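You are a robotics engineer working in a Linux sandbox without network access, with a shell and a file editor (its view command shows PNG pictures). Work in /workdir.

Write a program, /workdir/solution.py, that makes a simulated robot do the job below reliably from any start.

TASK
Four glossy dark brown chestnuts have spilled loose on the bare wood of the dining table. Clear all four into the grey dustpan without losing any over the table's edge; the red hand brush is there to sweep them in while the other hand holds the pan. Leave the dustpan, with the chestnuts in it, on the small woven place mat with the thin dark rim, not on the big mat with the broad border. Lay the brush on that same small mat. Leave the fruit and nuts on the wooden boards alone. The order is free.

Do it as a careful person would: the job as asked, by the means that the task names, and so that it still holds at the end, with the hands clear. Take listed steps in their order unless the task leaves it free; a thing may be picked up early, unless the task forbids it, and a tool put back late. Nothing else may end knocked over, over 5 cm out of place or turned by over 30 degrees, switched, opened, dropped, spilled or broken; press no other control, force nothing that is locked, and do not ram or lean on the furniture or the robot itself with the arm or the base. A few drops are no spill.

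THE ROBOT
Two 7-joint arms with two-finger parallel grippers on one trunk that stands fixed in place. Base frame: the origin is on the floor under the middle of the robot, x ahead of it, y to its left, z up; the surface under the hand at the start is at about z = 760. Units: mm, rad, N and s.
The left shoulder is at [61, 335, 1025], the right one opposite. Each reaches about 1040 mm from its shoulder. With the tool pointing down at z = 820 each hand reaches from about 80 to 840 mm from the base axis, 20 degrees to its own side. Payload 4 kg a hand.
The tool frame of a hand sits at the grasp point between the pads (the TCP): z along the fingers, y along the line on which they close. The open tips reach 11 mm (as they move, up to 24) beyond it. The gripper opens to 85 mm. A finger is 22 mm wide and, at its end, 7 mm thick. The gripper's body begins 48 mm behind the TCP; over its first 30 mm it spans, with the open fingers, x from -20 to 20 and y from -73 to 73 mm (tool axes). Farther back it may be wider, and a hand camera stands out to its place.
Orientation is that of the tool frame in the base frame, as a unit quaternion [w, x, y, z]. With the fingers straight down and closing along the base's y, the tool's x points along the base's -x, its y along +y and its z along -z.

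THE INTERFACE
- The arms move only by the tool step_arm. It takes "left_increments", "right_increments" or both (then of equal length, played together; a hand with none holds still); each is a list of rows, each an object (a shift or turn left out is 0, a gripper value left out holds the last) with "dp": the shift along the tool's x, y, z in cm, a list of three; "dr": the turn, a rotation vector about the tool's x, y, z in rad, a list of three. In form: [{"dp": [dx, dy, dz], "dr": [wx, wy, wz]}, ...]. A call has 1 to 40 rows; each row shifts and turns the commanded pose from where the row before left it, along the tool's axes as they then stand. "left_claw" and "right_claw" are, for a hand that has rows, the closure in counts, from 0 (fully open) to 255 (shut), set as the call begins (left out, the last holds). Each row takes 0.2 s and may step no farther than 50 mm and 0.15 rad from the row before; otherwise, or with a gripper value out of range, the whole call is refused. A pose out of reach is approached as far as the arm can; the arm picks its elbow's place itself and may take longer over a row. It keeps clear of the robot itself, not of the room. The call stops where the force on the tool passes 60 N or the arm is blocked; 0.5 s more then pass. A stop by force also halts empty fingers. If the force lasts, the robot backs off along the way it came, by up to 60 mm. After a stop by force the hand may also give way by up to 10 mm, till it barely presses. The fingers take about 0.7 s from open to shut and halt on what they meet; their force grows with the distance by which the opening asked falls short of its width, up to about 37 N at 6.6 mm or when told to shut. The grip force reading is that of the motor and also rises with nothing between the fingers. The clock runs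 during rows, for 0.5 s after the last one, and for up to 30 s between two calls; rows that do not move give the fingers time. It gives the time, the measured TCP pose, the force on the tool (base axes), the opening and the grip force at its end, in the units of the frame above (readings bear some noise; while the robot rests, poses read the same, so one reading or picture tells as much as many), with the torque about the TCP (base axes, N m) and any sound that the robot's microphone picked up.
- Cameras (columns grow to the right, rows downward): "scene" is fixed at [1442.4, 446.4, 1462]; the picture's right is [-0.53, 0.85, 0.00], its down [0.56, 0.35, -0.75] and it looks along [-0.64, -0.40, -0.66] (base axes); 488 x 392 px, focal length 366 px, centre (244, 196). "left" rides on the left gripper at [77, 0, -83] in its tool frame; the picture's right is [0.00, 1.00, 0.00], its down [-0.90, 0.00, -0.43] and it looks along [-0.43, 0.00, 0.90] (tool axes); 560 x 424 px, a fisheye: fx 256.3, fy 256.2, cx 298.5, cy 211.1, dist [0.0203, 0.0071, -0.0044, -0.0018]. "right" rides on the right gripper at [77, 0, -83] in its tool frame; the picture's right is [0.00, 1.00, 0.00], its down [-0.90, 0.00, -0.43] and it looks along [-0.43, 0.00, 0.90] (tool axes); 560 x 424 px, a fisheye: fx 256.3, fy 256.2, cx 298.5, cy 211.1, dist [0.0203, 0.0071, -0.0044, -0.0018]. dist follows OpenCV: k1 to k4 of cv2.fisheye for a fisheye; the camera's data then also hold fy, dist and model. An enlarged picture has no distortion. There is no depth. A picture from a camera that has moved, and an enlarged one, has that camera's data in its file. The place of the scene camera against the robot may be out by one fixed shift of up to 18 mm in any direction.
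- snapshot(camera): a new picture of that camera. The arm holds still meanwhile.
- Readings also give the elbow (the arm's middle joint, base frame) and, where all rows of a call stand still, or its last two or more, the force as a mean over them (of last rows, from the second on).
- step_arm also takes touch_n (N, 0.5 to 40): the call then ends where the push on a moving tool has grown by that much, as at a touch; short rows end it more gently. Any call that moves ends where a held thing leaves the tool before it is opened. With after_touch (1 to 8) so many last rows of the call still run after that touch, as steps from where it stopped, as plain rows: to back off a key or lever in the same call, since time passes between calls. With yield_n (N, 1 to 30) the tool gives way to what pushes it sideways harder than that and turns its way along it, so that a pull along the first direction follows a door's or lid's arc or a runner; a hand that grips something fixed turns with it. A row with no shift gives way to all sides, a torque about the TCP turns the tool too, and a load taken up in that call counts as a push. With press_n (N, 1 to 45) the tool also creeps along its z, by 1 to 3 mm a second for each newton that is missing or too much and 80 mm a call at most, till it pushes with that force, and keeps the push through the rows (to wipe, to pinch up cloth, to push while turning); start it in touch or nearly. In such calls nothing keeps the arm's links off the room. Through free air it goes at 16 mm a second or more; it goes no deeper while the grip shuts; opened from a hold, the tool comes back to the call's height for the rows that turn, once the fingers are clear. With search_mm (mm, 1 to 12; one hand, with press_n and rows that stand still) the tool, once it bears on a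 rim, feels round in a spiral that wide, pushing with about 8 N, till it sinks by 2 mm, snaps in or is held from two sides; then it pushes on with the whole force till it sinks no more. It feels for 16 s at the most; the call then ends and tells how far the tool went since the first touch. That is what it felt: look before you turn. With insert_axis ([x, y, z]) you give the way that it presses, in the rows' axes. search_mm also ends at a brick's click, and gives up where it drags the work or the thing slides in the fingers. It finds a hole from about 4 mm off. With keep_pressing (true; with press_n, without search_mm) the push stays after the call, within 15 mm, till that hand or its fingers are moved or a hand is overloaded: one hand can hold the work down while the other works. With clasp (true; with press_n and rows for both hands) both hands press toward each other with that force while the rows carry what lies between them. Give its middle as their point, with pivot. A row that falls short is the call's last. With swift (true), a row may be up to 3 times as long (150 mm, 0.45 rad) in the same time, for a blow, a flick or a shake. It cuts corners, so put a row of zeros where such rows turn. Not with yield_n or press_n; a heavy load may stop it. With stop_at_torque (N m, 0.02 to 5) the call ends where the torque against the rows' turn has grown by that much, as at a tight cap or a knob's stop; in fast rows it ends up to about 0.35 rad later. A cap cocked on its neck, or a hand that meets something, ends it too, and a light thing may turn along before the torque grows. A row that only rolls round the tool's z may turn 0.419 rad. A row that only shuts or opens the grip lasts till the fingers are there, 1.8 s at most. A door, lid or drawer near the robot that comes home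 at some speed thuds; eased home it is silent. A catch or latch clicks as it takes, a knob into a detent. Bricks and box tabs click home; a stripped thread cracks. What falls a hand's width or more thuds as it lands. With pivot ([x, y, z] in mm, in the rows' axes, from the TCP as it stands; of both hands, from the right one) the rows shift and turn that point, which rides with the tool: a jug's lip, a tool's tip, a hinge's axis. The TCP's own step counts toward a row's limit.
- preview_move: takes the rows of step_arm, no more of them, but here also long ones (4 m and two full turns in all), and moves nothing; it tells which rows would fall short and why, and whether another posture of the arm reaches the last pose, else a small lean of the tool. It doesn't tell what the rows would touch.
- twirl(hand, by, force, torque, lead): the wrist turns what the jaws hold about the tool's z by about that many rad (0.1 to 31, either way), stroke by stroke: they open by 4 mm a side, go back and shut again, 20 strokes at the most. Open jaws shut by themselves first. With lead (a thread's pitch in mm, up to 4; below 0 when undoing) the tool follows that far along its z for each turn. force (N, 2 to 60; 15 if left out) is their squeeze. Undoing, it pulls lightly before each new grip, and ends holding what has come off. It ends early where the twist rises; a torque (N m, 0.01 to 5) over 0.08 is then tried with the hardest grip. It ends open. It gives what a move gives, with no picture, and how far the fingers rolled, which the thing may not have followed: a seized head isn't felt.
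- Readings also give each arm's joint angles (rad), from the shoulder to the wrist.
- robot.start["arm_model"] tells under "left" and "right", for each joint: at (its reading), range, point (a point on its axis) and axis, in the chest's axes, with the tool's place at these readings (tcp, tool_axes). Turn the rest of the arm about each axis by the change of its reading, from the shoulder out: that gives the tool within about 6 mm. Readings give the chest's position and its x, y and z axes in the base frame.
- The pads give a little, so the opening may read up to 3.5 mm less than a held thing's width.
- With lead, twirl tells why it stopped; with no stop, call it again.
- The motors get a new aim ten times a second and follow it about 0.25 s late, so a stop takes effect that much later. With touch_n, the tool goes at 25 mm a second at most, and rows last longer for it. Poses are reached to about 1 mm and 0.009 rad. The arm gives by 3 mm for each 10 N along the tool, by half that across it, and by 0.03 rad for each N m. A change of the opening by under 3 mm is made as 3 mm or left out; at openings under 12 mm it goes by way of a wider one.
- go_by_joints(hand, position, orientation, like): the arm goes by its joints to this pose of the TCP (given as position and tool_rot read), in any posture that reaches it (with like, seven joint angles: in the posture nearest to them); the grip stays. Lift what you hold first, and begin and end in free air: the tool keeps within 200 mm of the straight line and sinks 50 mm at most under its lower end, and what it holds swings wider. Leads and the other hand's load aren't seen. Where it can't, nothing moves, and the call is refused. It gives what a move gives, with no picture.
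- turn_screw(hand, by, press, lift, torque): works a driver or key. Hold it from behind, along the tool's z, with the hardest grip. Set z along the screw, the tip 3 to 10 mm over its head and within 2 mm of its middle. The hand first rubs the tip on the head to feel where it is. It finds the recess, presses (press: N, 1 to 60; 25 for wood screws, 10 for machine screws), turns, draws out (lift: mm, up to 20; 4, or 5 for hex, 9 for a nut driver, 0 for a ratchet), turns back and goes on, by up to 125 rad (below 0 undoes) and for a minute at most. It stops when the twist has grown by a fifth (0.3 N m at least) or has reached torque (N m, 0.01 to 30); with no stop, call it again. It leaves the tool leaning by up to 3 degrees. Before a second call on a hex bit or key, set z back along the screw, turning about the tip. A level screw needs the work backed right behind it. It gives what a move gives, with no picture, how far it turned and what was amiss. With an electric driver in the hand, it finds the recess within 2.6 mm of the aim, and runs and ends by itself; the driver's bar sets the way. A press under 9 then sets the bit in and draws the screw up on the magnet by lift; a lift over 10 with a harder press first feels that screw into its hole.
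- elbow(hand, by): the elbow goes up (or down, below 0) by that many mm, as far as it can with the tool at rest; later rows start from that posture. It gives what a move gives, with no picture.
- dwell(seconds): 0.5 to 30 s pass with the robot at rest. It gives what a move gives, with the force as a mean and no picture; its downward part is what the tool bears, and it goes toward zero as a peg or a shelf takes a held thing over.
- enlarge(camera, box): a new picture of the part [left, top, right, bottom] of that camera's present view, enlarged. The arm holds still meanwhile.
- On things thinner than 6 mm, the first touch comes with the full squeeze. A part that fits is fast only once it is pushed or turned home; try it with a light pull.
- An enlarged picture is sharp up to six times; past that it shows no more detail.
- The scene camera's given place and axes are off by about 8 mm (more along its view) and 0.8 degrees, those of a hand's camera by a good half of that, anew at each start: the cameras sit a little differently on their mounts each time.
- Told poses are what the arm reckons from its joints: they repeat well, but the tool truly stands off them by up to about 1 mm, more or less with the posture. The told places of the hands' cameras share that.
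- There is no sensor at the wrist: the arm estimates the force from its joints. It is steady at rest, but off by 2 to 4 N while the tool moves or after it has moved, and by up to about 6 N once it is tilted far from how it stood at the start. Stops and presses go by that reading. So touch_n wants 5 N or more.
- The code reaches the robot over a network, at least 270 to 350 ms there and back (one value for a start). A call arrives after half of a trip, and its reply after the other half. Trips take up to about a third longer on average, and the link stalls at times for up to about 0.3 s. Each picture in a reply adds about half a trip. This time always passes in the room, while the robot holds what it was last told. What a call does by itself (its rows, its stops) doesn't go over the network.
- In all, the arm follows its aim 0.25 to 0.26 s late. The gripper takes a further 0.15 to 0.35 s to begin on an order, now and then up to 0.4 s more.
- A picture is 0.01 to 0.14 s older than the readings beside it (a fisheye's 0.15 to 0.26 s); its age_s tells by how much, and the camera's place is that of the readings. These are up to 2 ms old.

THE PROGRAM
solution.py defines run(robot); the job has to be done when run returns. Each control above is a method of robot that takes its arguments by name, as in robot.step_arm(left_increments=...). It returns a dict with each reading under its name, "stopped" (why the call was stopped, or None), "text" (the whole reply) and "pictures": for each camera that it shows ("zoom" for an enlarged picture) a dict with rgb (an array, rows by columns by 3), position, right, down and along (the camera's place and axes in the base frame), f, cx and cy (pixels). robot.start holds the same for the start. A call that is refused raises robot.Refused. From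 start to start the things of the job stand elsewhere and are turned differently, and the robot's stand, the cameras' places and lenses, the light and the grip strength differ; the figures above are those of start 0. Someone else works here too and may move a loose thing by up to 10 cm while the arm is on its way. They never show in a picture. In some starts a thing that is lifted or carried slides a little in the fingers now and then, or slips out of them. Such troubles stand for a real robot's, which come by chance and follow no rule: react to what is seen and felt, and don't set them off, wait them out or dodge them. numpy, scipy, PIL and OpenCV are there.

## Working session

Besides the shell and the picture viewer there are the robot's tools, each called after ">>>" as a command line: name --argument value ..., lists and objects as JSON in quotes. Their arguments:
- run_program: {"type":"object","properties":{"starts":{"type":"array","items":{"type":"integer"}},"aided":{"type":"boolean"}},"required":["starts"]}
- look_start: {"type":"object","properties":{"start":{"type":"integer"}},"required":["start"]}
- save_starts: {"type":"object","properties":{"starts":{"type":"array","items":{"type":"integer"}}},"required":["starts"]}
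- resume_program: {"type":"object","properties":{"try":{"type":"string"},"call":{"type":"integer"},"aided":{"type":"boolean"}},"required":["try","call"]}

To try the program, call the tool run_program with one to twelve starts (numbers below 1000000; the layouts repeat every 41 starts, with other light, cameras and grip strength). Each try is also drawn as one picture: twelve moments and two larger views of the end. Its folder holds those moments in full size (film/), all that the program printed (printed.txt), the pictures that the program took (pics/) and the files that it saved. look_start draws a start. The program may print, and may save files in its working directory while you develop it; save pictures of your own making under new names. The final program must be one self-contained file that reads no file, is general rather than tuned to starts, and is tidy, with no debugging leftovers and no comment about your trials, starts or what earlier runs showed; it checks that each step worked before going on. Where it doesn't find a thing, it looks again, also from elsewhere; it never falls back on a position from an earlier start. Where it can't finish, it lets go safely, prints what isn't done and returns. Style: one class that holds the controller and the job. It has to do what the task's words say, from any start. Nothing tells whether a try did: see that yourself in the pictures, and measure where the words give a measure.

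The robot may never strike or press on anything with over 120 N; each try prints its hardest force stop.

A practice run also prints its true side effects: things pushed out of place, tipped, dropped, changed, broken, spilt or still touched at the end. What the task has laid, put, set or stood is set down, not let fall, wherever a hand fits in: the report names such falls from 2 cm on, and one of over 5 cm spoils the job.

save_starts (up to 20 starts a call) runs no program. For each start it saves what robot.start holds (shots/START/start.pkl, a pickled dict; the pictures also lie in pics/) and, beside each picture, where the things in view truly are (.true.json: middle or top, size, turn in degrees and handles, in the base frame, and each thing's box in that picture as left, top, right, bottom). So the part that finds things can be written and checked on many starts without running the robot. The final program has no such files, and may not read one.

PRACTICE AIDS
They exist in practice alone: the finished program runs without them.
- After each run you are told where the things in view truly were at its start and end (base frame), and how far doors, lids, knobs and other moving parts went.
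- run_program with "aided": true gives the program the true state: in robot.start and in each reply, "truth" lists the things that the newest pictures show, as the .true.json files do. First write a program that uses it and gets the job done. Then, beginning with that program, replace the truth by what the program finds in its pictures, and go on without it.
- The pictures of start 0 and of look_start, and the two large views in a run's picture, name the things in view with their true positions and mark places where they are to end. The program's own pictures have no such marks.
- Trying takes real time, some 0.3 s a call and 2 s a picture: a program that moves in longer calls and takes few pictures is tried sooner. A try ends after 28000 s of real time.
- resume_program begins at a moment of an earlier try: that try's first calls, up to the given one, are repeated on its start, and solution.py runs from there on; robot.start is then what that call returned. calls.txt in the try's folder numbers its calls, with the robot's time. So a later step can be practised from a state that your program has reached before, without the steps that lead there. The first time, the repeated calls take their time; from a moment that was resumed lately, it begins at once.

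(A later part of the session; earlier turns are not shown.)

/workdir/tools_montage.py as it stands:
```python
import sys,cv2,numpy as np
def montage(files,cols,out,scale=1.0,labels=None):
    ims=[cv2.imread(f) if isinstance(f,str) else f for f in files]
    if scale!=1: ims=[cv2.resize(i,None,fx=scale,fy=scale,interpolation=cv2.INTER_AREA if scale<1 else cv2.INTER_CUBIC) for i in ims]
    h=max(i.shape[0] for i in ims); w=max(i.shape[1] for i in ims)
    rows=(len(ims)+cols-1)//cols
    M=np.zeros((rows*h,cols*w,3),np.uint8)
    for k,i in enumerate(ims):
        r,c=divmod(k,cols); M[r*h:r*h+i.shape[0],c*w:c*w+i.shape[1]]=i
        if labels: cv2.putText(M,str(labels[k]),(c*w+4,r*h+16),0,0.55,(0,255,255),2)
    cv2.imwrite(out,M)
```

```bash
cd /workdir; cat simjob.py; echo ------; cat pllib.py; echo ------; cat svlib.py; echo -----; cat devlib.py
```

```text
from pllib import *
import argparse
ap=argparse.ArgumentParser(); ap.add_argument('s',nargs='*',type=int); ap.add_argument('-v',action='store_true'); ap.add_argument('-p',type=int,default=0); ap.add_argument('-l',type=int,default=0)
A=ap.parse_args()
def short(legs): return ''.join((l.grip.name[0].upper() if l.grip.hand=='left' else l.grip.name[0])+('.' if l.leave else '') for l in legs)
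def drawlegs(sc,T,legs,way=None):
    im=canvas(sc)
    for n in T: thing(im,n,T[n].place,(0,0,0),2)
    for l in legs:
        for p in trace(l.path,60.): thing(im,l.grip.name,p,(255,150,150) if l.grip.name=='pan' else (150,150,255),1)
        thing(im,l.grip.name,l.path[-1],(255,0,0) if l.grip.name=='pan' else (0,0,255),2,l.grip)
    if way is not None: thing(im,'brush',way.stroke[-1],(0,200,255),2,way.grip)
    cv2.putText(im,short(legs),(10,30),0,1,(0,0,0),2)
    return im
def perturb(sc,T,rng):
    for _ in range(200):
        k=rng.integers(0,4); d=heading(rng.uniform(0,6.3))*rng.uniform(50,100)
        if k<2:
            n=('pan','brush')[k]; p=T[n].place+[*d,rng.uniform(-.4,.4)]; sp=make_space(sc,balls_of(T[OTHER[n]]))
            if min(thing_room(sp,n,p)[0],rest_room(sp,n,p))>0: T[n].place=p; return n
        else:
            i=rng.integers(0,4); p=sc.nuts[i]+d; sp=make_space(sc,np.concatenate([balls_of(t) for t in T.values()]))
            if on_table(sp,p)>28 and sample(sp.flats,p,COARSE).min()>15: sc.nuts[i]=p; return 'nut'
for s in A.s or range(41):
    sc,T=scene_of(s); o=f'{s:2d} '; t0=time.time(); ims=[]
    if A.p: o+=perturb(sc,T,np.random.default_rng(A.p*100+s))+' '
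    if A.l: T['brush'].look='brush, bristles '+('left' if A.l>0 else 'right')
    for it in range(12):
        if not len(sc.nuts): break
        r=plan_sweep(sc,T)
        if r is None: o+='FAIL'; ims.append(drawlegs(sc,T,[])); break
        way,legs=r; ims.append(drawlegs(sc,T,legs,way)); T=after(T,legs)
        o+=f"{short(legs)}[{'S' if way.inside else 'g'}{way.taken.sum()} {way.cost:.0f}] "
        d=way.stroke[-1,:2]-way.stroke[0,:2]; d/=length(d); face=BODIES[T['brush'].look].face
        if way.inside:
            T['pan'].load=np.concatenate([T['pan'].load,[(60,y) for y in to_local(way.pan,sc.nuts[way.taken])[:,1]]]); sc.nuts=sc.nuts[~way.taken]
            T['brush'].place=way.stroke[-1]-[*(d*(PAN_LIP+25-DEEP)),0]
        else:
            for i in np.flatnonzero(way.taken): sc.nuts[i]+=d*((way.stroke[-1,:2]-sc.nuts[i])@d+face+13)
            T['brush'].place=way.stroke[-1]-[*(d*30),0]
    else: o+='LOOP'
    if not len(sc.nuts):
        legs=plan_tidy(sc,T)
        if legs is None: o+='TIDYFAIL'; ims.append(drawlegs(sc,T,[]))
        else:
            ims.append(drawlegs(sc,T,legs)); T=after(T,legs); o+='| '+short(legs)+' m'+' '.join(f'{mat_margin(sc,t.look,t.place):.0f}' for t in T.values())
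    print(o,f'{time.time()-t0:.0f}s',flush=True)
    if A.v: montage(ims,3,f'tmp/p{s}.png',0.55)
------
import sys,time,pickle,os
from svlib import *
exec(open('src/a_head.py').read()+open('src/b_vision.py').read()+open('src/c_plan.py').read())
if not os.path.exists('tmp/H7.pkl'):
    V,pan,br,m,E,P,H=world(7); pickle.dump((H,tr(7,'bamboo place mat')[0]),open('tmp/H7.pkl','wb'))
H7,M7=pickle.load(open('tmp/H7.pkl','rb'))
def scene_of(s):
    M=tr(s,'bamboo place mat')[0]
    loc=to_local(M,COARSE_GRID); src=to_base(M7,loc.reshape(-1,2)).reshape(loc.shape)
    H=sample(H7,src,COARSE); mat=M-[0,0,np.pi/2]
    e=to_local(mat,COARSE_GRID)
    H=np.where((e[...,0]<-325)&((e[...,0]<-430)|(e[...,1]<-20)),0,H)
    H[(COARSE_GRID[...,0]<230)&(np.abs(COARSE_GRID[...,1])<470)]=110
    H=np.float32(H)
    sc=SimpleNamespace(heights=H,field=obstacle_field(H),mat=mat,edge=in_frame(mat,-325,0,0),nuts=np.array(tr(s,'chestnut'))[:,:2],refused=[])
    return sc,{n:SimpleNamespace(look=n,place=tr(s,k)[0],grip=None,load=np.zeros((0,2))) for n,k in (('pan','dustpan'),('brush','hand brush'))}
def px(p,k=2.0): 
    p=np.asarray(p); return np.int32(np.stack([(1100-p[...,1])/k,(1300-p[...,0])/k],-1))
def canvas(sc):
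    X,Y=np.meshgrid(np.arange(1300,100,-2.),np.arange(1100,-1100,-2.),indexing='ij'); G=np.stack([X,Y],-1)
    im=np.full(X.shape+(3,),255,np.uint8); im[to_local(sc.edge,G)[...,0]>0]=(190,220,240); im[on_mat(sc,G)>0]=(150,180,190)
    im[sample(sc.field[0],G,COARSE)<0]=(200,200,200); im[sample(sc.heights,G,COARSE)>0]=(120,120,120)
    for n in sc.nuts: cv2.circle(im,tuple(map(int,px(n))),8,(20,40,110),-1)
    return im
OUT={'pan':[(171,122),(-43,122),(-43,11),(-171,11),(-171,-11),(-43,-11),(-43,-122),(171,-122)],'brush':[(142,18),(-24,18),(-24,10),(-141,10),(-141,-10),(-24,-10),(-24,-18),(142,-18)]}
def thing(im,name,place,col,w=1,grip=None):
    cv2.polylines(im,[px(to_base(place,OUT[name]))],True,col,w)
    if grip is not None:
        p,R=tool_pose(grip,place); wr=p-309*R[:,2]; c=(0,160,0) if grip.hand=='left' else (200,0,200)
        cv2.polylines(im,[px(np.array([p,wr,SHOULDER[grip.hand]]))],False,c,1); cv2.circle(im,tuple(map(int,px(p))),4,c,-1)
def gs(g): return f"{g.hand[0]}{tuple(int(x) for x in g.point[:2])}{'+' if g.yaw==0 else '-' if g.yaw>3 else '>'}{g.tilt}"
def ps(p): return f"({p[0]:.0f},{p[1]:.0f},{np.degrees(wrap(p[2])):.0f})"
------
import sys,time,pickle,glob,os
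exec(open('src/a_head.py').read()+open('src/b_vision.py').read())
from tools_truth import truth
from tools_montage import montage
np.set_printoptions(precision=1,suppress=True,linewidth=200)
def q2m(q): return Rotation.from_quat([q[1],q[2],q[3],q[0]]).as_matrix()
def load(s):
    f=sorted(glob.glob(f'runs/*_start{s}/survey.pkl'))[-1]
    out=pickle.load(open(f,'rb'))
    for c,p,r,t in out: p['rgb']=cv2.imdecode(p['rgb'],1)
    return out
def ray(p,u,v):
    x,y=(u-p['cx'])/p['f'],(v-p['cy'])/p['f']; r=np.hypot(x,y); a=np.linspace(0,1.5,200); an=np.interp(r,lens_curve(p,a),a)
    return np.array(p['right'])*x/r*np.sin(an)+np.array(p['down'])*y/r*np.sin(an)+np.array(p['along'])*np.cos(an)
def tri(L):
    A=0;b=0
    for p,u,v in L:
        d=ray(p,u,v); M=np.eye(3)-np.outer(d,d); A=A+M; b=b+M@np.array(p['position'])
    x=np.linalg.solve(A,b); return x,[np.array(project(p,x)) for p,u,v in L]
def balls(r,hands=('left','right')):
    out=[]
    for h in hands:
        p=np.array(r[h+'_position']); z=q2m(r[h+'_tool_rot'])[:,2]; e=np.array(r[h+'_elbow']); w=p-309.5*z
        sh=np.array([60,335 if h=='left' else -335,1025.])
        for a,b in ((sh,e),(e,w),(w,p-30*z)):
            for t in np.linspace(0,1,7): out.append((*(a+(b-a)*t),80))
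    return out
def views(s):
    V=[]
    for c,p,r,t in load(s):
        if c=='scene': V.append(make_view(p,balls(r)))
        else: V.append(make_view(p,balls(r,[h for h in HANDS if h!=c]),(np.array(r[c+'_position']),q2m(r[c+'_tool_rot']),r[c+'_finger_gap'])))
    return V
def tr(s,n): return [np.array([*t['centre'][:2],np.radians(t['yaw'])]) for t in truth(s%41) if t['name']==n and 'centre' in t]
def show(a): return np.ascontiguousarray(a[::-1,::-1])
ALL=[0,1,2,6,7,9,11,17,22,25,27,32]
def crop(p,X,h=30,sc=4):
    u,v=project(p,np.array(X,float)); 
    return cv2.resize(cv2.getRectSubPix(p['rgb'],(2*h,2*h),(float(u),float(v)))[...,::-1],None,fx=sc,fy=sc,interpolation=cv2.INTER_CUBIC)
def draw(p,look,place,sc=3):
    im=cv2.resize(p['rgb'][...,::-1],None,fx=sc,fy=sc,interpolation=cv2.INTER_CUBIC)
    allp=[]
    for c,pts in LOOKS[look]:
        P=to_base(place,pts); hull=[]
        for a in P:
            for b in P: hull+= [a+(b-a)*t for t in (0,.25,.5)]
        u,v=project(p,np.array(hull)+[0,0,TABLE]); uv=(np.stack([u,v],-1)+.5)*sc-.5; allp.append(uv)
        cv2.polylines(im,[cv2.convexHull(np.int32(np.rint(uv)))],True,(0,255,0),1)
    uv=np.concatenate(allp); lo=np.maximum(uv.min(0)-20,0).astype(int); hi=(uv.max(0)+20).astype(int)
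    return im[lo[1]:hi[1],lo[0]:hi[0]]
def world(s):
    V=views(s)[:-1]; pan=find_thing(V,'pan'); br=find_thing(V,'brush'); m=find_mat(V); E=find_edge(V)
    N,sup=nut_maps(V,[(br.look,br.place)]); N[to_local(E,GRID)[...,0]<5]=0; P=peaks(N,0.1,4)
    H=find_heights(V,E,[('pan',pan.place),(br.look,br.place),('mat',m)]+[('chestnut',(*p[:2],0)) for p in P])
    return V,pan,br,m,E,P,H
-----
import numpy as np, cv2, pickle, json
from scipy.spatial.transform import Rotation as Rot
def q2m(q): return Rot.from_quat([q[1],q[2],q[3],q[0]]).as_matrix()
def m2q(R):
    x,y,z,w=Rot.from_matrix(R).as_quat(); return [float(w),float(x),float(y),float(z)]
def rz(a): return Rot.from_rotvec([0,0,a]).as_matrix()
def rv(v): return Rot.from_rotvec(v).as_matrix()
DOWN=np.diag([-1.,1,-1])
def tool(yaw,tilt=0,az=None):
    """yaw: direction of tool -x ; tilt: fingers lean toward azimuth az"""
    az=yaw if az is None else az
    return rv(np.array([np.sin(az),-np.cos(az),0])*tilt)@rz(yaw)@DOWN
class Dev:
    def __init__(s,robot):
        s.r=robot; s.last=robot.start; s.n=0; s.cmd={}
    def pose(s,h): return np.array(s.last[h+'_position'],float),q2m(s.last[h+'_tool_rot'])
    def rows(s,h,way,v=40,w=0.12):
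        p,R=s.cmd.get(h) or s.pose(h); out=[]
        for p1,R1 in way:
            p1=np.array(p1,float)
            d=Rot.from_matrix(R.T@R1).as_rotvec()
            n=max(1,int(np.ceil(max(np.linalg.norm(p1-p)/v,np.linalg.norm(d)/w))))
            st=(p1-p)/n
            for i in range(n):
                out.append({'dp':(R.T@st/10).tolist(),'dr':(d/n).tolist()}); R=R@rv(d/n)
            p=p1
        return out
    def move(s,h,p,R=None,v=40,w=0.12,claw=None,**k):
        if R is None: R=s.pose(h)[1]
        return s.way(h,[(p,R)],v,w,claw,**k)
    def way(s,h,way,v=40,w=0.12,claw=None,**k):
        rows=s.rows(h,way,v,w)
        for i in range(0,len(rows),40):
            a={h+'_increments':rows[i:i+40]}
            if claw is not None: a[h+'_claw']=claw
            s.last=s.r.step_arm(**a,**k)
            if s.last['stopped']: print('STOPPED',s.last['stopped']); break
        p,R=s.pose(h)
        s.cmd[h]=None if s.last['stopped'] or np.linalg.norm(p-way[-1][0])>12 else (np.array(way[-1][0],float),way[-1][1])
        print(h[0],p,'err',np.round(p-way[-1][0],1),'rot err',round(np.linalg.norm(Rot.from_matrix(R.T@way[-1][1]).as_rotvec()),3),'F',s.last[h+'_ft_force'],'T',s.last[h+'_wrist_torque'],'gap',s.last[h+'_finger_gap'],s.last[h+'_gripper_force'],'t',s.last['time_s'])
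        return s.last
    def grip(s,h,c,n=6):
        s.last=s.r.step_arm(**{h+'_increments':[{}]*n,h+'_claw':c})
        print(h,'grip',c,s.last[h+'_finger_gap'],s.last[h+'_gripper_force'],'F',s.last[h+'_ft_force'],'T',s.last[h+'_wrist_torque'],s.last['stopped'])
    def snap(s,c,box=None):
        r=s.r.snapshot(camera=c) if box is None else s.r.enlarge(camera=c,box=box)
        pic=list(r['pictures'].values())[0]
        pickle.dump({k:v for k,v in r.items()},open(f'snap{s.n:02d}_{c}.pkl','wb')); s.n+=1
        return r
    def truth(s,r,names=('dustpan','hand brush','chestnut')):
        print('   T',' | '.join(f"{t['name'][:6]} {[int(x) for x in t['centre']]} y{t.get('yaw'):.0f} t{t.get('tilt')}" for t in r.get('truth',[]) if t['name'] in names and 'centre' in t))
    def home(s,h):
        y=335 if h=='left' else -335
        s.last=s.r.go_by_joints(hand=h,position=[500,y,1060],orientation=m2q(tool(np.pi)),like=[0,.4,0,1.4,0,1.3,0])
        s.cmd[h]=None
        print('home',h,s.last[h+'_position'],s.last[h+'_joint angles'],s.last['time_s'],s.last['stopped'])
```

```bash
cd /workdir; cat exp5.py; echo ------; cat exp6.py; echo -----; cat test_survey.py; cat mont.py; ls runs; ls tmp | head -50
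```

```text
import numpy as np, cv2, pickle, json
from scipy.spatial.transform import Rotation as Rot
def q2m(q): return Rot.from_quat([q[1],q[2],q[3],q[0]]).as_matrix()
def m2q(R):
    x,y,z,w=Rot.from_matrix(R).as_quat(); return [float(w),float(x),float(y),float(z)]
def rz(a): return Rot.from_rotvec([0,0,a]).as_matrix()
def rv(v): return Rot.from_rotvec(v).as_matrix()
DOWN=np.diag([-1.,1,-1])
def tool(yaw,tilt=0,az=None):
    """yaw: direction of tool -x ; tilt: fingers lean toward azimuth az"""
    az=yaw if az is None else az
    return rv(np.array([np.sin(az),-np.cos(az),0])*tilt)@rz(yaw)@DOWN
class Dev:
    def __init__(s,robot):
        s.r=robot; s.last=robot.start; s.n=0; s.cmd={}
    def pose(s,h): return np.array(s.last[h+'_position'],float),q2m(s.last[h+'_tool_rot'])
    def rows(s,h,way,v=40,w=0.12):
        p,R=s.cmd.get(h) or s.pose(h); out=[]
        for p1,R1 in way:
            p1=np.array(p1,float)
            d=Rot.from_matrix(R.T@R1).as_rotvec()
            n=max(1,int(np.ceil(max(np.linalg.norm(p1-p)/v,np.linalg.norm(d)/w))))
            st=(p1-p)/n
            for i in range(n):
                out.append({'dp':(R.T@st/10).tolist(),'dr':(d/n).tolist()}); R=R@rv(d/n)
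            p=p1
        return out
    def move(s,h,p,R=None,v=40,w=0.12,claw=None,**k):
        if R is None: R=s.pose(h)[1]
        return s.way(h,[(p,R)],v,w,claw,**k)
    def way(s,h,way,v=40,w=0.12,claw=None,**k):
        rows=s.rows(h,way,v,w)
        for i in range(0,len(rows),40):
            a={h+'_increments':rows[i:i+40]}
            if claw is not None: a[h+'_claw']=claw
            s.last=s.r.step_arm(**a,**k)
            if s.last['stopped']: print('STOPPED',s.last['stopped']); break
        p,R=s.pose(h)
        s.cmd[h]=None if s.last['stopped'] or np.linalg.norm(p-way[-1][0])>12 else (np.array(way[-1][0],float),way[-1][1])
        print(h[0],p,'err',np.round(p-way[-1][0],1),'rot err',round(np.linalg.norm(Rot.from_matrix(R.T@way[-1][1]).as_rotvec()),3),'F',s.last[h+'_ft_force'],'T',s.last[h+'_wrist_torque'],'gap',s.last[h+'_finger_gap'],s.last[h+'_gripper_force'],'t',s.last['time_s'])
        return s.last
    def grip(s,h,c,n=6):
        s.last=s.r.step_arm(**{h+'_increments':[{}]*n,h+'_claw':c})
        print(h,'grip',c,s.last[h+'_finger_gap'],s.last[h+'_gripper_force'],'F',s.last[h+'_ft_force'],'T',s.last[h+'_wrist_torque'],s.last['stopped'])
    def snap(s,c,box=None):
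        r=s.r.snapshot(camera=c) if box is None else s.r.enlarge(camera=c,box=box)
        pic=list(r['pictures'].values())[0]
        pickle.dump({k:v for k,v in r.items()},open(f'snap{s.n:02d}_{c}.pkl','wb')); s.n+=1
        return r
    def truth(s,r,names=('dustpan','hand brush','chestnut')):
        print('   T',' | '.join(f"{t['name'][:6]} {[int(x) for x in t['centre']]} y{t.get('yaw'):.0f} t{t.get('tilt')}" for t in r.get('truth',[]) if t['name'] in names and 'centre' in t))
    def home(s,h):
        y=335 if h=='left' else -335
        s.last=s.r.go_by_joints(hand=h,position=[500,y,1060],orientation=m2q(tool(np.pi)),like=[0,.4,0,1.4,0,1.3,0])
        s.cmd[h]=None
        print('home',h,s.last[h+'_position'],s.last[h+'_joint angles'],s.last['time_s'],s.last['stopped'])

def run(robot):
    d=Dev(robot)
    d.home('left'); d.home('right')
    def pose(h,az,rad,tilt,z):
        y=335 if h=='left' else -335
        return np.array([60+rad*np.cos(az),y+rad*np.sin(az),z]),tool(np.pi+az,tilt,az)
    out=[]
    def snap(c):
        r=robot.snapshot(camera=c)
        pic=dict(list(r['pictures'].values())[0])
        pic['rgb']=cv2.imencode('.png',pic['rgb'])[1]
        out.append((c,pic,{k:v for k,v in d.last.items() if k not in('pictures','truth')},r.get('truth')))
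    for az,rad,tilt,z in [(0,500,.4,1120),(-.7,520,.4,1120),(-.85,720,.4,1120),(-.25,720,.4,1120),(.4,720,.4,1120),(.75,520,.4,1120)]:
        rows={}
        for h in ('left','right'):
            p=pose(h,az,rad,tilt,z); rows[h]=d.rows(h,[p],v=45,w=.14); d.cmd[h]=p
        n=max(map(len,rows.values()))
        d.last=robot.step_arm(**{h+'_increments':r+[{}]*(n+1-len(r)) for h,r in rows.items()})
        for h in rows:
            e=np.linalg.norm(d.pose(h)[0]-d.cmd[h][0])
            if e>6 or d.last['stopped']: print('SHORT',h,az,rad,e,d.last['stopped']); d.cmd[h]=None
        snap('left'); snap('right')
    snap('scene')
    pickle.dump(out,open('survey.pkl','wb'))
    print('done',d.last['time_s'])
------
import numpy as np, cv2, pickle, json
from scipy.spatial.transform import Rotation as Rot
def q2m(q): return Rot.from_quat([q[1],q[2],q[3],q[0]]).as_matrix()
def m2q(R):
    x,y,z,w=Rot.from_matrix(R).as_quat(); return [float(w),float(x),float(y),float(z)]
def rz(a): return Rot.from_rotvec([0,0,a]).as_matrix()
def rv(v): return Rot.from_rotvec(v).as_matrix()
DOWN=np.diag([-1.,1,-1])
def tool(yaw,tilt=0,az=None):
    """yaw: direction of tool -x ; tilt: fingers lean toward azimuth az"""
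    az=yaw if az is None else az
    return rv(np.array([np.sin(az),-np.cos(az),0])*tilt)@rz(yaw)@DOWN
class Dev:
    def __init__(s,robot):
        s.r=robot; s.last=robot.start; s.n=0; s.cmd={}
    def pose(s,h): return np.array(s.last[h+'_position'],float),q2m(s.last[h+'_tool_rot'])
    def rows(s,h,way,v=40,w=0.12):
        p,R=s.cmd.get(h) or s.pose(h); out=[]
        for p1,R1 in way:
            p1=np.array(p1,float)
            d=Rot.from_matrix(R.T@R1).as_rotvec()
            n=max(1,int(np.ceil(max(np.linalg.norm(p1-p)/v,np.linalg.norm(d)/w))))
            st=(p1-p)/n
            for i in range(n):
                out.append({'dp':(R.T@st/10).tolist(),'dr':(d/n).tolist()}); R=R@rv(d/n)
            p=p1
        return out
    def move(s,h,p,R=None,v=40,w=0.12,claw=None,**k):
        if R is None: R=s.pose(h)[1]
        return s.way(h,[(p,R)],v,w,claw,**k)
    def way(s,h,way,v=40,w=0.12,claw=None,**k):
        rows=s.rows(h,way,v,w)
        for i in range(0,len(rows),40):
            a={h+'_increments':rows[i:i+40]}
            if claw is not None: a[h+'_claw']=claw
            s.last=s.r.step_arm(**a,**k)
            if s.last['stopped']: print('STOPPED',s.last['stopped']); break
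        p,R=s.pose(h)
        s.cmd[h]=None if s.last['stopped'] or np.linalg.norm(p-way[-1][0])>12 else (np.array(way[-1][0],float),way[-1][1])
        print(h[0],p,'err',np.round(p-way[-1][0],1),'rot err',round(np.linalg.norm(Rot.from_matrix(R.T@way[-1][1]).as_rotvec()),3),'F',s.last[h+'_ft_force'],'T',s.last[h+'_wrist_torque'],'gap',s.last[h+'_finger_gap'],s.last[h+'_gripper_force'],'t',s.last['time_s'])
        return s.last
    def grip(s,h,c,n=6):
        s.last=s.r.step_arm(**{h+'_increments':[{}]*n,h+'_claw':c})
        print(h,'grip',c,s.last[h+'_finger_gap'],s.last[h+'_gripper_force'],'F',s.last[h+'_ft_force'],'T',s.last[h+'_wrist_torque'],s.last['stopped'])
    def snap(s,c,box=None):
        r=s.r.snapshot(camera=c) if box is None else s.r.enlarge(camera=c,box=box)
        pic=list(r['pictures'].values())[0]
        pickle.dump({k:v for k,v in r.items()},open(f'snap{s.n:02d}_{c}.pkl','wb')); s.n+=1
        return r
    def truth(s,r,names=('dustpan','hand brush','chestnut')):
        print('   T',' | '.join(f"{t['name'][:6]} {[int(x) for x in t['centre']]} y{t.get('yaw'):.0f} t{t.get('tilt')}" for t in r.get('truth',[]) if t['name'] in names and 'centre' in t))
    def home(s,h):
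        y=335 if h=='left' else -335
        s.last=s.r.go_by_joints(hand=h,position=[500,y,1060],orientation=m2q(tool(np.pi)),like=[0,.4,0,1.4,0,1.3,0])
        s.cmd[h]=None
        print('home',h,s.last[h+'_position'],s.last[h+'_joint angles'],s.last['time_s'],s.last['stopped'])

def upright(yaw, tilt):
    c, s = np.cos(tilt), np.sin(tilt)
    return rz(yaw) @ np.array([[c, 0, s], [0, -1, 0], [s, 0, -c]])
def model(hand,p,R):
    S=np.array([60,335 if hand=='left' else -335,1025.]); x,y,z=R.T
    w=p-309.5*z; far=np.linalg.norm(w-S); al=(w-S)/far; side=np.cross([0,0,1.],al); side/=np.linalg.norm(side)
    out=min((421**2-314**2+far**2)/(2*far),421); up=np.cross(al,side); e=S+out*al+np.sqrt(421**2-out**2)*up
    f=(w-e)/np.linalg.norm(w-e); h=np.cross(f,z)
    return far,np.arctan2(h@np.cross(f,side),h@side),np.arccos(f@z),np.arctan2(h@x,-h@y),S,al,side,up
def run(robot):
    d=Dev(robot)
    d.home('left'); d.home('right')
    t=d.last['time_s']
    d.last=robot.go_by_joints(hand='right',position=[300,-800,1100],orientation=m2q(upright(-1.1,.2)),like=[1.1,.4,0,1.4,0,1.3,0]); print(d.last['right_joint angles'],d.last['time_s']-t)
    h='left'
    for x,y,yaw,tilt in [(750,100,-30,.75),(750,100,-60,.75),(700,150,-90,.75),(600,200,-120,.75),(520,220,-90,.75),(435,217,-75,.75),(450,200,-45,.75),(480,100,-30,.75),(480,0,-15,.75),(480,0,-45,.75),(480,0,-75,.75),(400,-200,-100,.75),(400,-400,-100,.75),(550,-100,-60,.75),(600,100,0,.75),(600,100,45,.75),(600,100,90,.75),(600,100,90,.3),(400,250,90,.3),(330,335,90,.3),(330,335,0,.3),(330,335,-90,.3),(330,335,-140,.3),(500,335,-140,.3),(600,335,0,.3)]:
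        p=np.array([x,y,905.]); R=upright(np.radians(yaw),tilt)
        rows=d.rows(h,[(p,R)],v=30,w=.1); t=d.last['time_s']
        pv=robot.preview_move(left_increments=rows)['text']
        d.last=robot.step_arm(left_increments=rows); q,Q=d.pose(h); e=np.linalg.norm(q-p); er=np.linalg.norm(Rot.from_matrix(Q.T@R).as_rotvec())
        d.cmd[h]=(p,R) if e<6 and er<.05 else None
        far,j5,j6,j7,S,al,side,up=model(h,p,R); el=np.array(d.last[h+'_elbow'])-S
        print((x,y,yaw,tilt),f'e{e:.0f} {er:.2f} model {far:.0f} {j5:.1f} {j6:.1f} {j7:.1f} sw {np.arctan2(el@side,el@up):.2f}',np.round(d.last[h+'_joint angles'],1),f"dt{d.last['time_s']-t-.2*len(rows):.1f}",'' if 'every row' in pv else pv[:150],d.last['stopped'] or '')
    d.last=robot.go_by_joints(hand='left',position=[300,800,1100],orientation=m2q(upright(1.1,.2)),like=[-1.1,.4,0,1.4,0,1.3,0]); print(d.last['left_joint angles'])
    # back wall
    pan=np.array([995,-157.]); a=np.radians(97); pt=rz(a)@np.array([-43,65,0])+[*pan,760+38]; R=upright(a-np.pi/2,.75); h='right'
    t=d.last['time_s']
    d.last=robot.go_by_joints(hand=h,position=(pt-R[:,2]*110+[0,0,100]).tolist(),orientation=m2q(R),like=[0,.8,0,1,0,.8,0]); print(d.last['right_joint angles'],d.last['time_s']-t); d.cmd[h]=None
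    d.move(h,pt-R[:,2]*110+[0,0,40],R,claw=130); d.snap(h)
    d.move(h,pt+[0,0,50],R); d.move(h,pt,R,touch_n=8); d.grip(h,255); d.truth(d.snap(h))
    d.move(h,pt+[0,0,20],R,v=10); d.truth(d.snap(h)); d.snap('scene',[100,100,400,340])
    R2=rz(-.6)@R; p2=pt+[-60,0,20]
    d.move(h,p2,R2,v=15,w=.06); d.truth(d.snap(h))
    d.move(h,p2-[0,0,26],R2,v=2,touch_n=6); d.truth(d.snap(h)); d.grip(h,130); d.truth(d.snap(h)); d.move(h,p2+[0,0,100],R2)
-----
from svlib import *
for s in (list(map(int,sys.argv[1:])) or ALL):
    V=views(s)[:-1]; t0=time.time(); o=f'{s:2d} '; F={}
    for n,k in (('pan','dustpan'),('brush','hand brush')):
        r=F[n]=find_thing(V,n)
        if r is None: o+=f'| {n} NONE '; continue
        e=to_local(tr(s,k)[0],r.place); o+=f'| {r.look} {e[0]:3.0f} {e[1]:3.0f} {np.degrees(wrap(r.place[2]-tr(s,k)[0][2])):4.1f} q{r.quality:.2f} '
    m=find_mat(V); M=tr(s,'bamboo place mat')[0]
    if m is None: o+='| mat NONE'
    else:
        e=m-M; o+=f'| mat {e[0]:3.0f} {e[1]:3.0f} {np.degrees(wrap(2*(e[2]+np.pi/2))/2):4.1f}'
    E=find_edge(V); o+=f'| edge {to_local(E,M)[0]:.0f} {np.degrees(E[2]):.1f}'
    N,sup=nut_maps(V,[(F['brush'].look,F['brush'].place)]); N[to_local(E,GRID)[...,0]<5]=0
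    P=peaks(N,0.1,7); T=np.array(tr(s,'chestnut'))[:,:2]
    print(o,f't {time.time()-t0:.1f}')
    print('     ',' '.join((f'[{p[2]:.2f} e{length(T-p[:2]).min():.0f} s{sample(sup,p):.1f}]' if length(T-p[:2]).min()<20 else f'X{p[2]:.2f}({p[0]:.0f},{p[1]:.0f})') for p in P))
import sys,glob
from tools_montage import *
d=sys.argv[1]; f=[x for x in sorted(glob.glob(d+'/pics/*.png')) if '000_' not in x]
a,b=(int(sys.argv[2]),int(sys.argv[3])) if len(sys.argv)>3 else (0,12)
sc=float(sys.argv[4]) if len(sys.argv)>4 else 0.8
ims=[cv2.imread(x) for x in f[a:b]]
ims=[i if i.shape[0]<=424 else cv2.resize(i,None,fx=424/i.shape[0],fy=424/i.shape[0],interpolation=cv2.INTER_AREA) for i in ims]
montage(ims,4,'tmp/m1.png',scale=sc,labels=[x.split('/')[-1] for x in f[a:b]]); print(len(f))
004_start2
005_start2
006_start0
007_start0
008_start21
009_start21
011_start0
011_start1
011_start11
011_start17
011_start2
011_start22
011_start25
011_start27
011_start32
011_start6
011_start7
011_start9
012_start13
H7.pkl
a.txt
b.txt
l1.png
l2.png
m1.png
m2.png
p0.png
p1.png
p10.png
p11.png
p12.png
p13.png
p14.png
p15.png
p16.png
p17.png
p18.png
p19.png
p2.png
p20.png
p21.png
p22.png
p23.png
p24.png
p25.png
p26.png
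p27.png
p28.png
p29.png
p3.png
p30.png
p31.png
p32.png
p33.png
p34.png
p35.png
p36.png
p37.png
p38.png
p39.png
p4.png
p40.png
p5.png
p6.png
p7.png
p8.png
p9.png
s0.png
s17.png
```

View /workdir/start0/pics/000_scene.png

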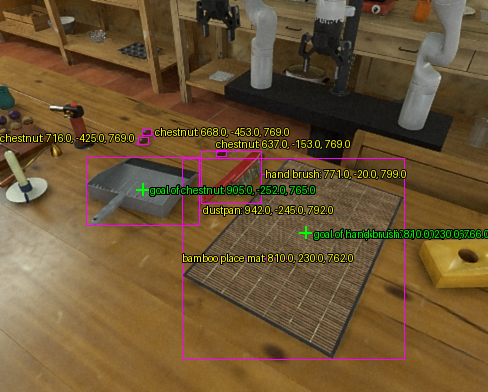

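View /workdir/tmp/p0.png

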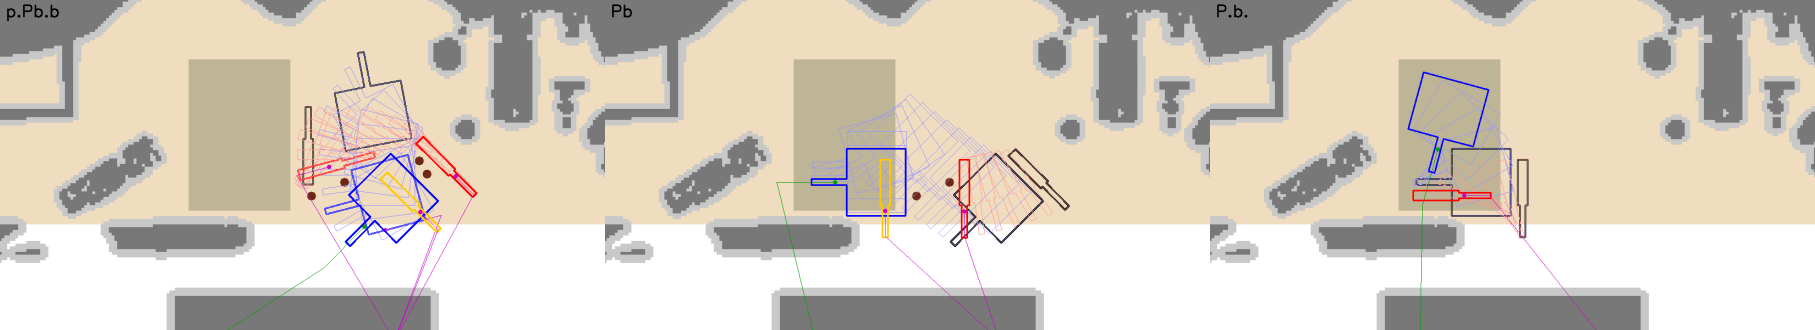

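```bash
cd /workdir; cat tmp/a.txt tmp/b.txt | sort -n | cut -c1-170
```

```text
 0 p.Pb.b[S2 586] Pb[S2 721] | P.b. m36 36 4s
 1 B.p.PP.B.bP[S1 672] bP[S1 558] bP[S1 734] bP[S1 464] | P.b. m22 22 15s
 2 B.p.PP.B.bP[S3 325] bPb[S1 559] | P.b. m42 33 16s
 3 B.p.PP.B.bb.B.Pb[S1 825] Pb[g1 838] b[S1 194] b[g1 693] b[S1 163] bP[g1 852] b[S1 158] | P.b. m36 36 18s
 4 B.p.PP.B.bP[g1 1067] b[S1 194] b[g1 762] Pb[S1 618] bP[S1 515] Pb[g1 915] b[S1 170] | P.b. m42 34 14s
 5 B.p.PP.B.bP[S2 328] b[S1 211] bP[S1 566] | P.b. m52 42 12s
 6 B.p.PPb.bP[S3 188] bP[S1 545] | P.b. m42 45 12s
 7 b.p.Pb[S1 759] b[g1 528] b[S1 147] bPb[S1 695] Pb[g1 1010] b[S1 129] | P.b. m44 37 11s
 8 B.p.PP.B.bP[S1 627] b[S1 258] bP[S1 461] b[g1 816] b[S1 173] | P.b. m36 33 13s
 9 B.p.PP.B.bP[S1 675] bPb[S1 461] b[S1 313] b[g1 583] b[S1 127] | P.b. m42 36 15s
10 B.p.PP.B.bP[S2 632] bP[S1 537] Pb[S1 661] | P.b. m36 36 15s
11 p.Pb.b[S2 526] bPb[S1 589] bPb[S1 613] | P.b. m42 26 19s
12 B.p.PP.Pb.bP.P[S1 713] b[S1 235] bP[S1 468] FAIL 34s
13 B.p.PP.p.B.bP.P[S1 858] bP[S2 207] b[g1 541] b[S1 135] | P.b. m44 33 40s
14 b.p.Pb[S2 799] bP[S1 521] b[g1 570] b[S1 177] | P.b. m42 22 8s
15 B.p.PPb.bP[S2 449] b[S1 335] bP[S1 510] | P.b. m42 42 11s
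16 B.p.PP.B.bP[S2 474] b[S2 -1] | P.b. m42 43 11s
17 b.p.Pb[S1 812] b[g1 525] b[S1 183] b[g1 613] b[S1 179] FAIL 7s
18 B.p.PP.B.bP[S1 676] bPb[S1 711] Pb[S1 822] b[S1 765] | P.b. m44 37 14s
19 b.p.Pb[g1 1870] Pb[g1 1520] bP[S1 860] b[g2 1655] Pb[g2 1549] bPb[S2 436] FAIL 9s
20 b.p.Pb[S2 446] bP[S2 333] | P.b. m42 45 7s
21 B.p.PP.P.B.bP.P[S1 890] bPb[S2 816] bP[S1 471] | P.b. m42 22 34s
22 B.P.Pb[S1 777] bP[S1 485] PPbP[g1 1251] bPb[g1 1014] b[S1 228] b[g1 1491] FAIL 11s
23 B.p.PP.B.bP[S1 814] bPb[S1 810] bPb[S2 224] | P.b. m44 33 13s
24 b.p.Pb.b.b[g1 1420] b[S1 460] b[g1 1376] Pb[g1 1142] Pb[S1 628] b[g1 638] b[S1 273] b[g1 1407] Pb[g1 1454] bP[S1 655] | P.b.b. m33 36 12s
25 B.p.PP.B.bP[S2 816] b[S1 633] bP[S1 579] | P.b. m42 42 57s
26 p.PP.p.b.bb.p.Pb[S1 669] Pb[g1 939] b[S1 169] Pb[g1 836] b[S1 122] Pb[g1 1009] b[S1 228] | P.b. m52 42 16s
27 B.p.PP.B.bP[S2 389] b[S1 278] Pb[g1 817] b[S1 158] | P.b. m44 24 12s
28 b.p.Pb[g2 932] b[S2 -161] Pb[g1 814] b[S1 127] Pb[g1 918] b[S1 161] | P.b. m44 42 11s
29 B.p.PPb.bP[S1 600] bPb[S1 505] b[g2 680] b[S2 -164] | P.b. m54 45 13s
30 B.p.PP.B.bP[S2 462] bP[S1 509] Pb[g1 846] b[S1 161] | P.b. m32 24 12s
31 B.p.PP.B.bP[S3 441] bP[S1 461] | P.b. m36 36 13s
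32 FAIL 60s
33 B.p.Pb.b[g1 918] b[S1 153] b[g2 543] b[S2 -147] Pb[S1 890] | P.b. m44 33 9s
34 FAIL 85s
35 b.p.Pb[S2 716] bP[S1 534] bP[S1 513] | P.b. m42 32 9s
36 B.p.PP.B.bP[S3 416] bPb[S1 520] | P.b. m42 13 12s
37 B.p.PP.B.bP[S2 693] bP[S1 431] b[S1 232] | P.b. m36 36 12s
38 B.p.PP.B.bP[g2 1033] b[S3 -312] b[g1 582] b[S1 175] | P.b. m42 33 31s
39 B.p.PP.B.bP[S1 767] Pb[S2 284] FAIL 37s
40 B.p.Pb[S1 620] bPb[S1 502] bPb[S1 749] Pb[g1 845] b[S1 153] | P.b. m42 32 13s
```

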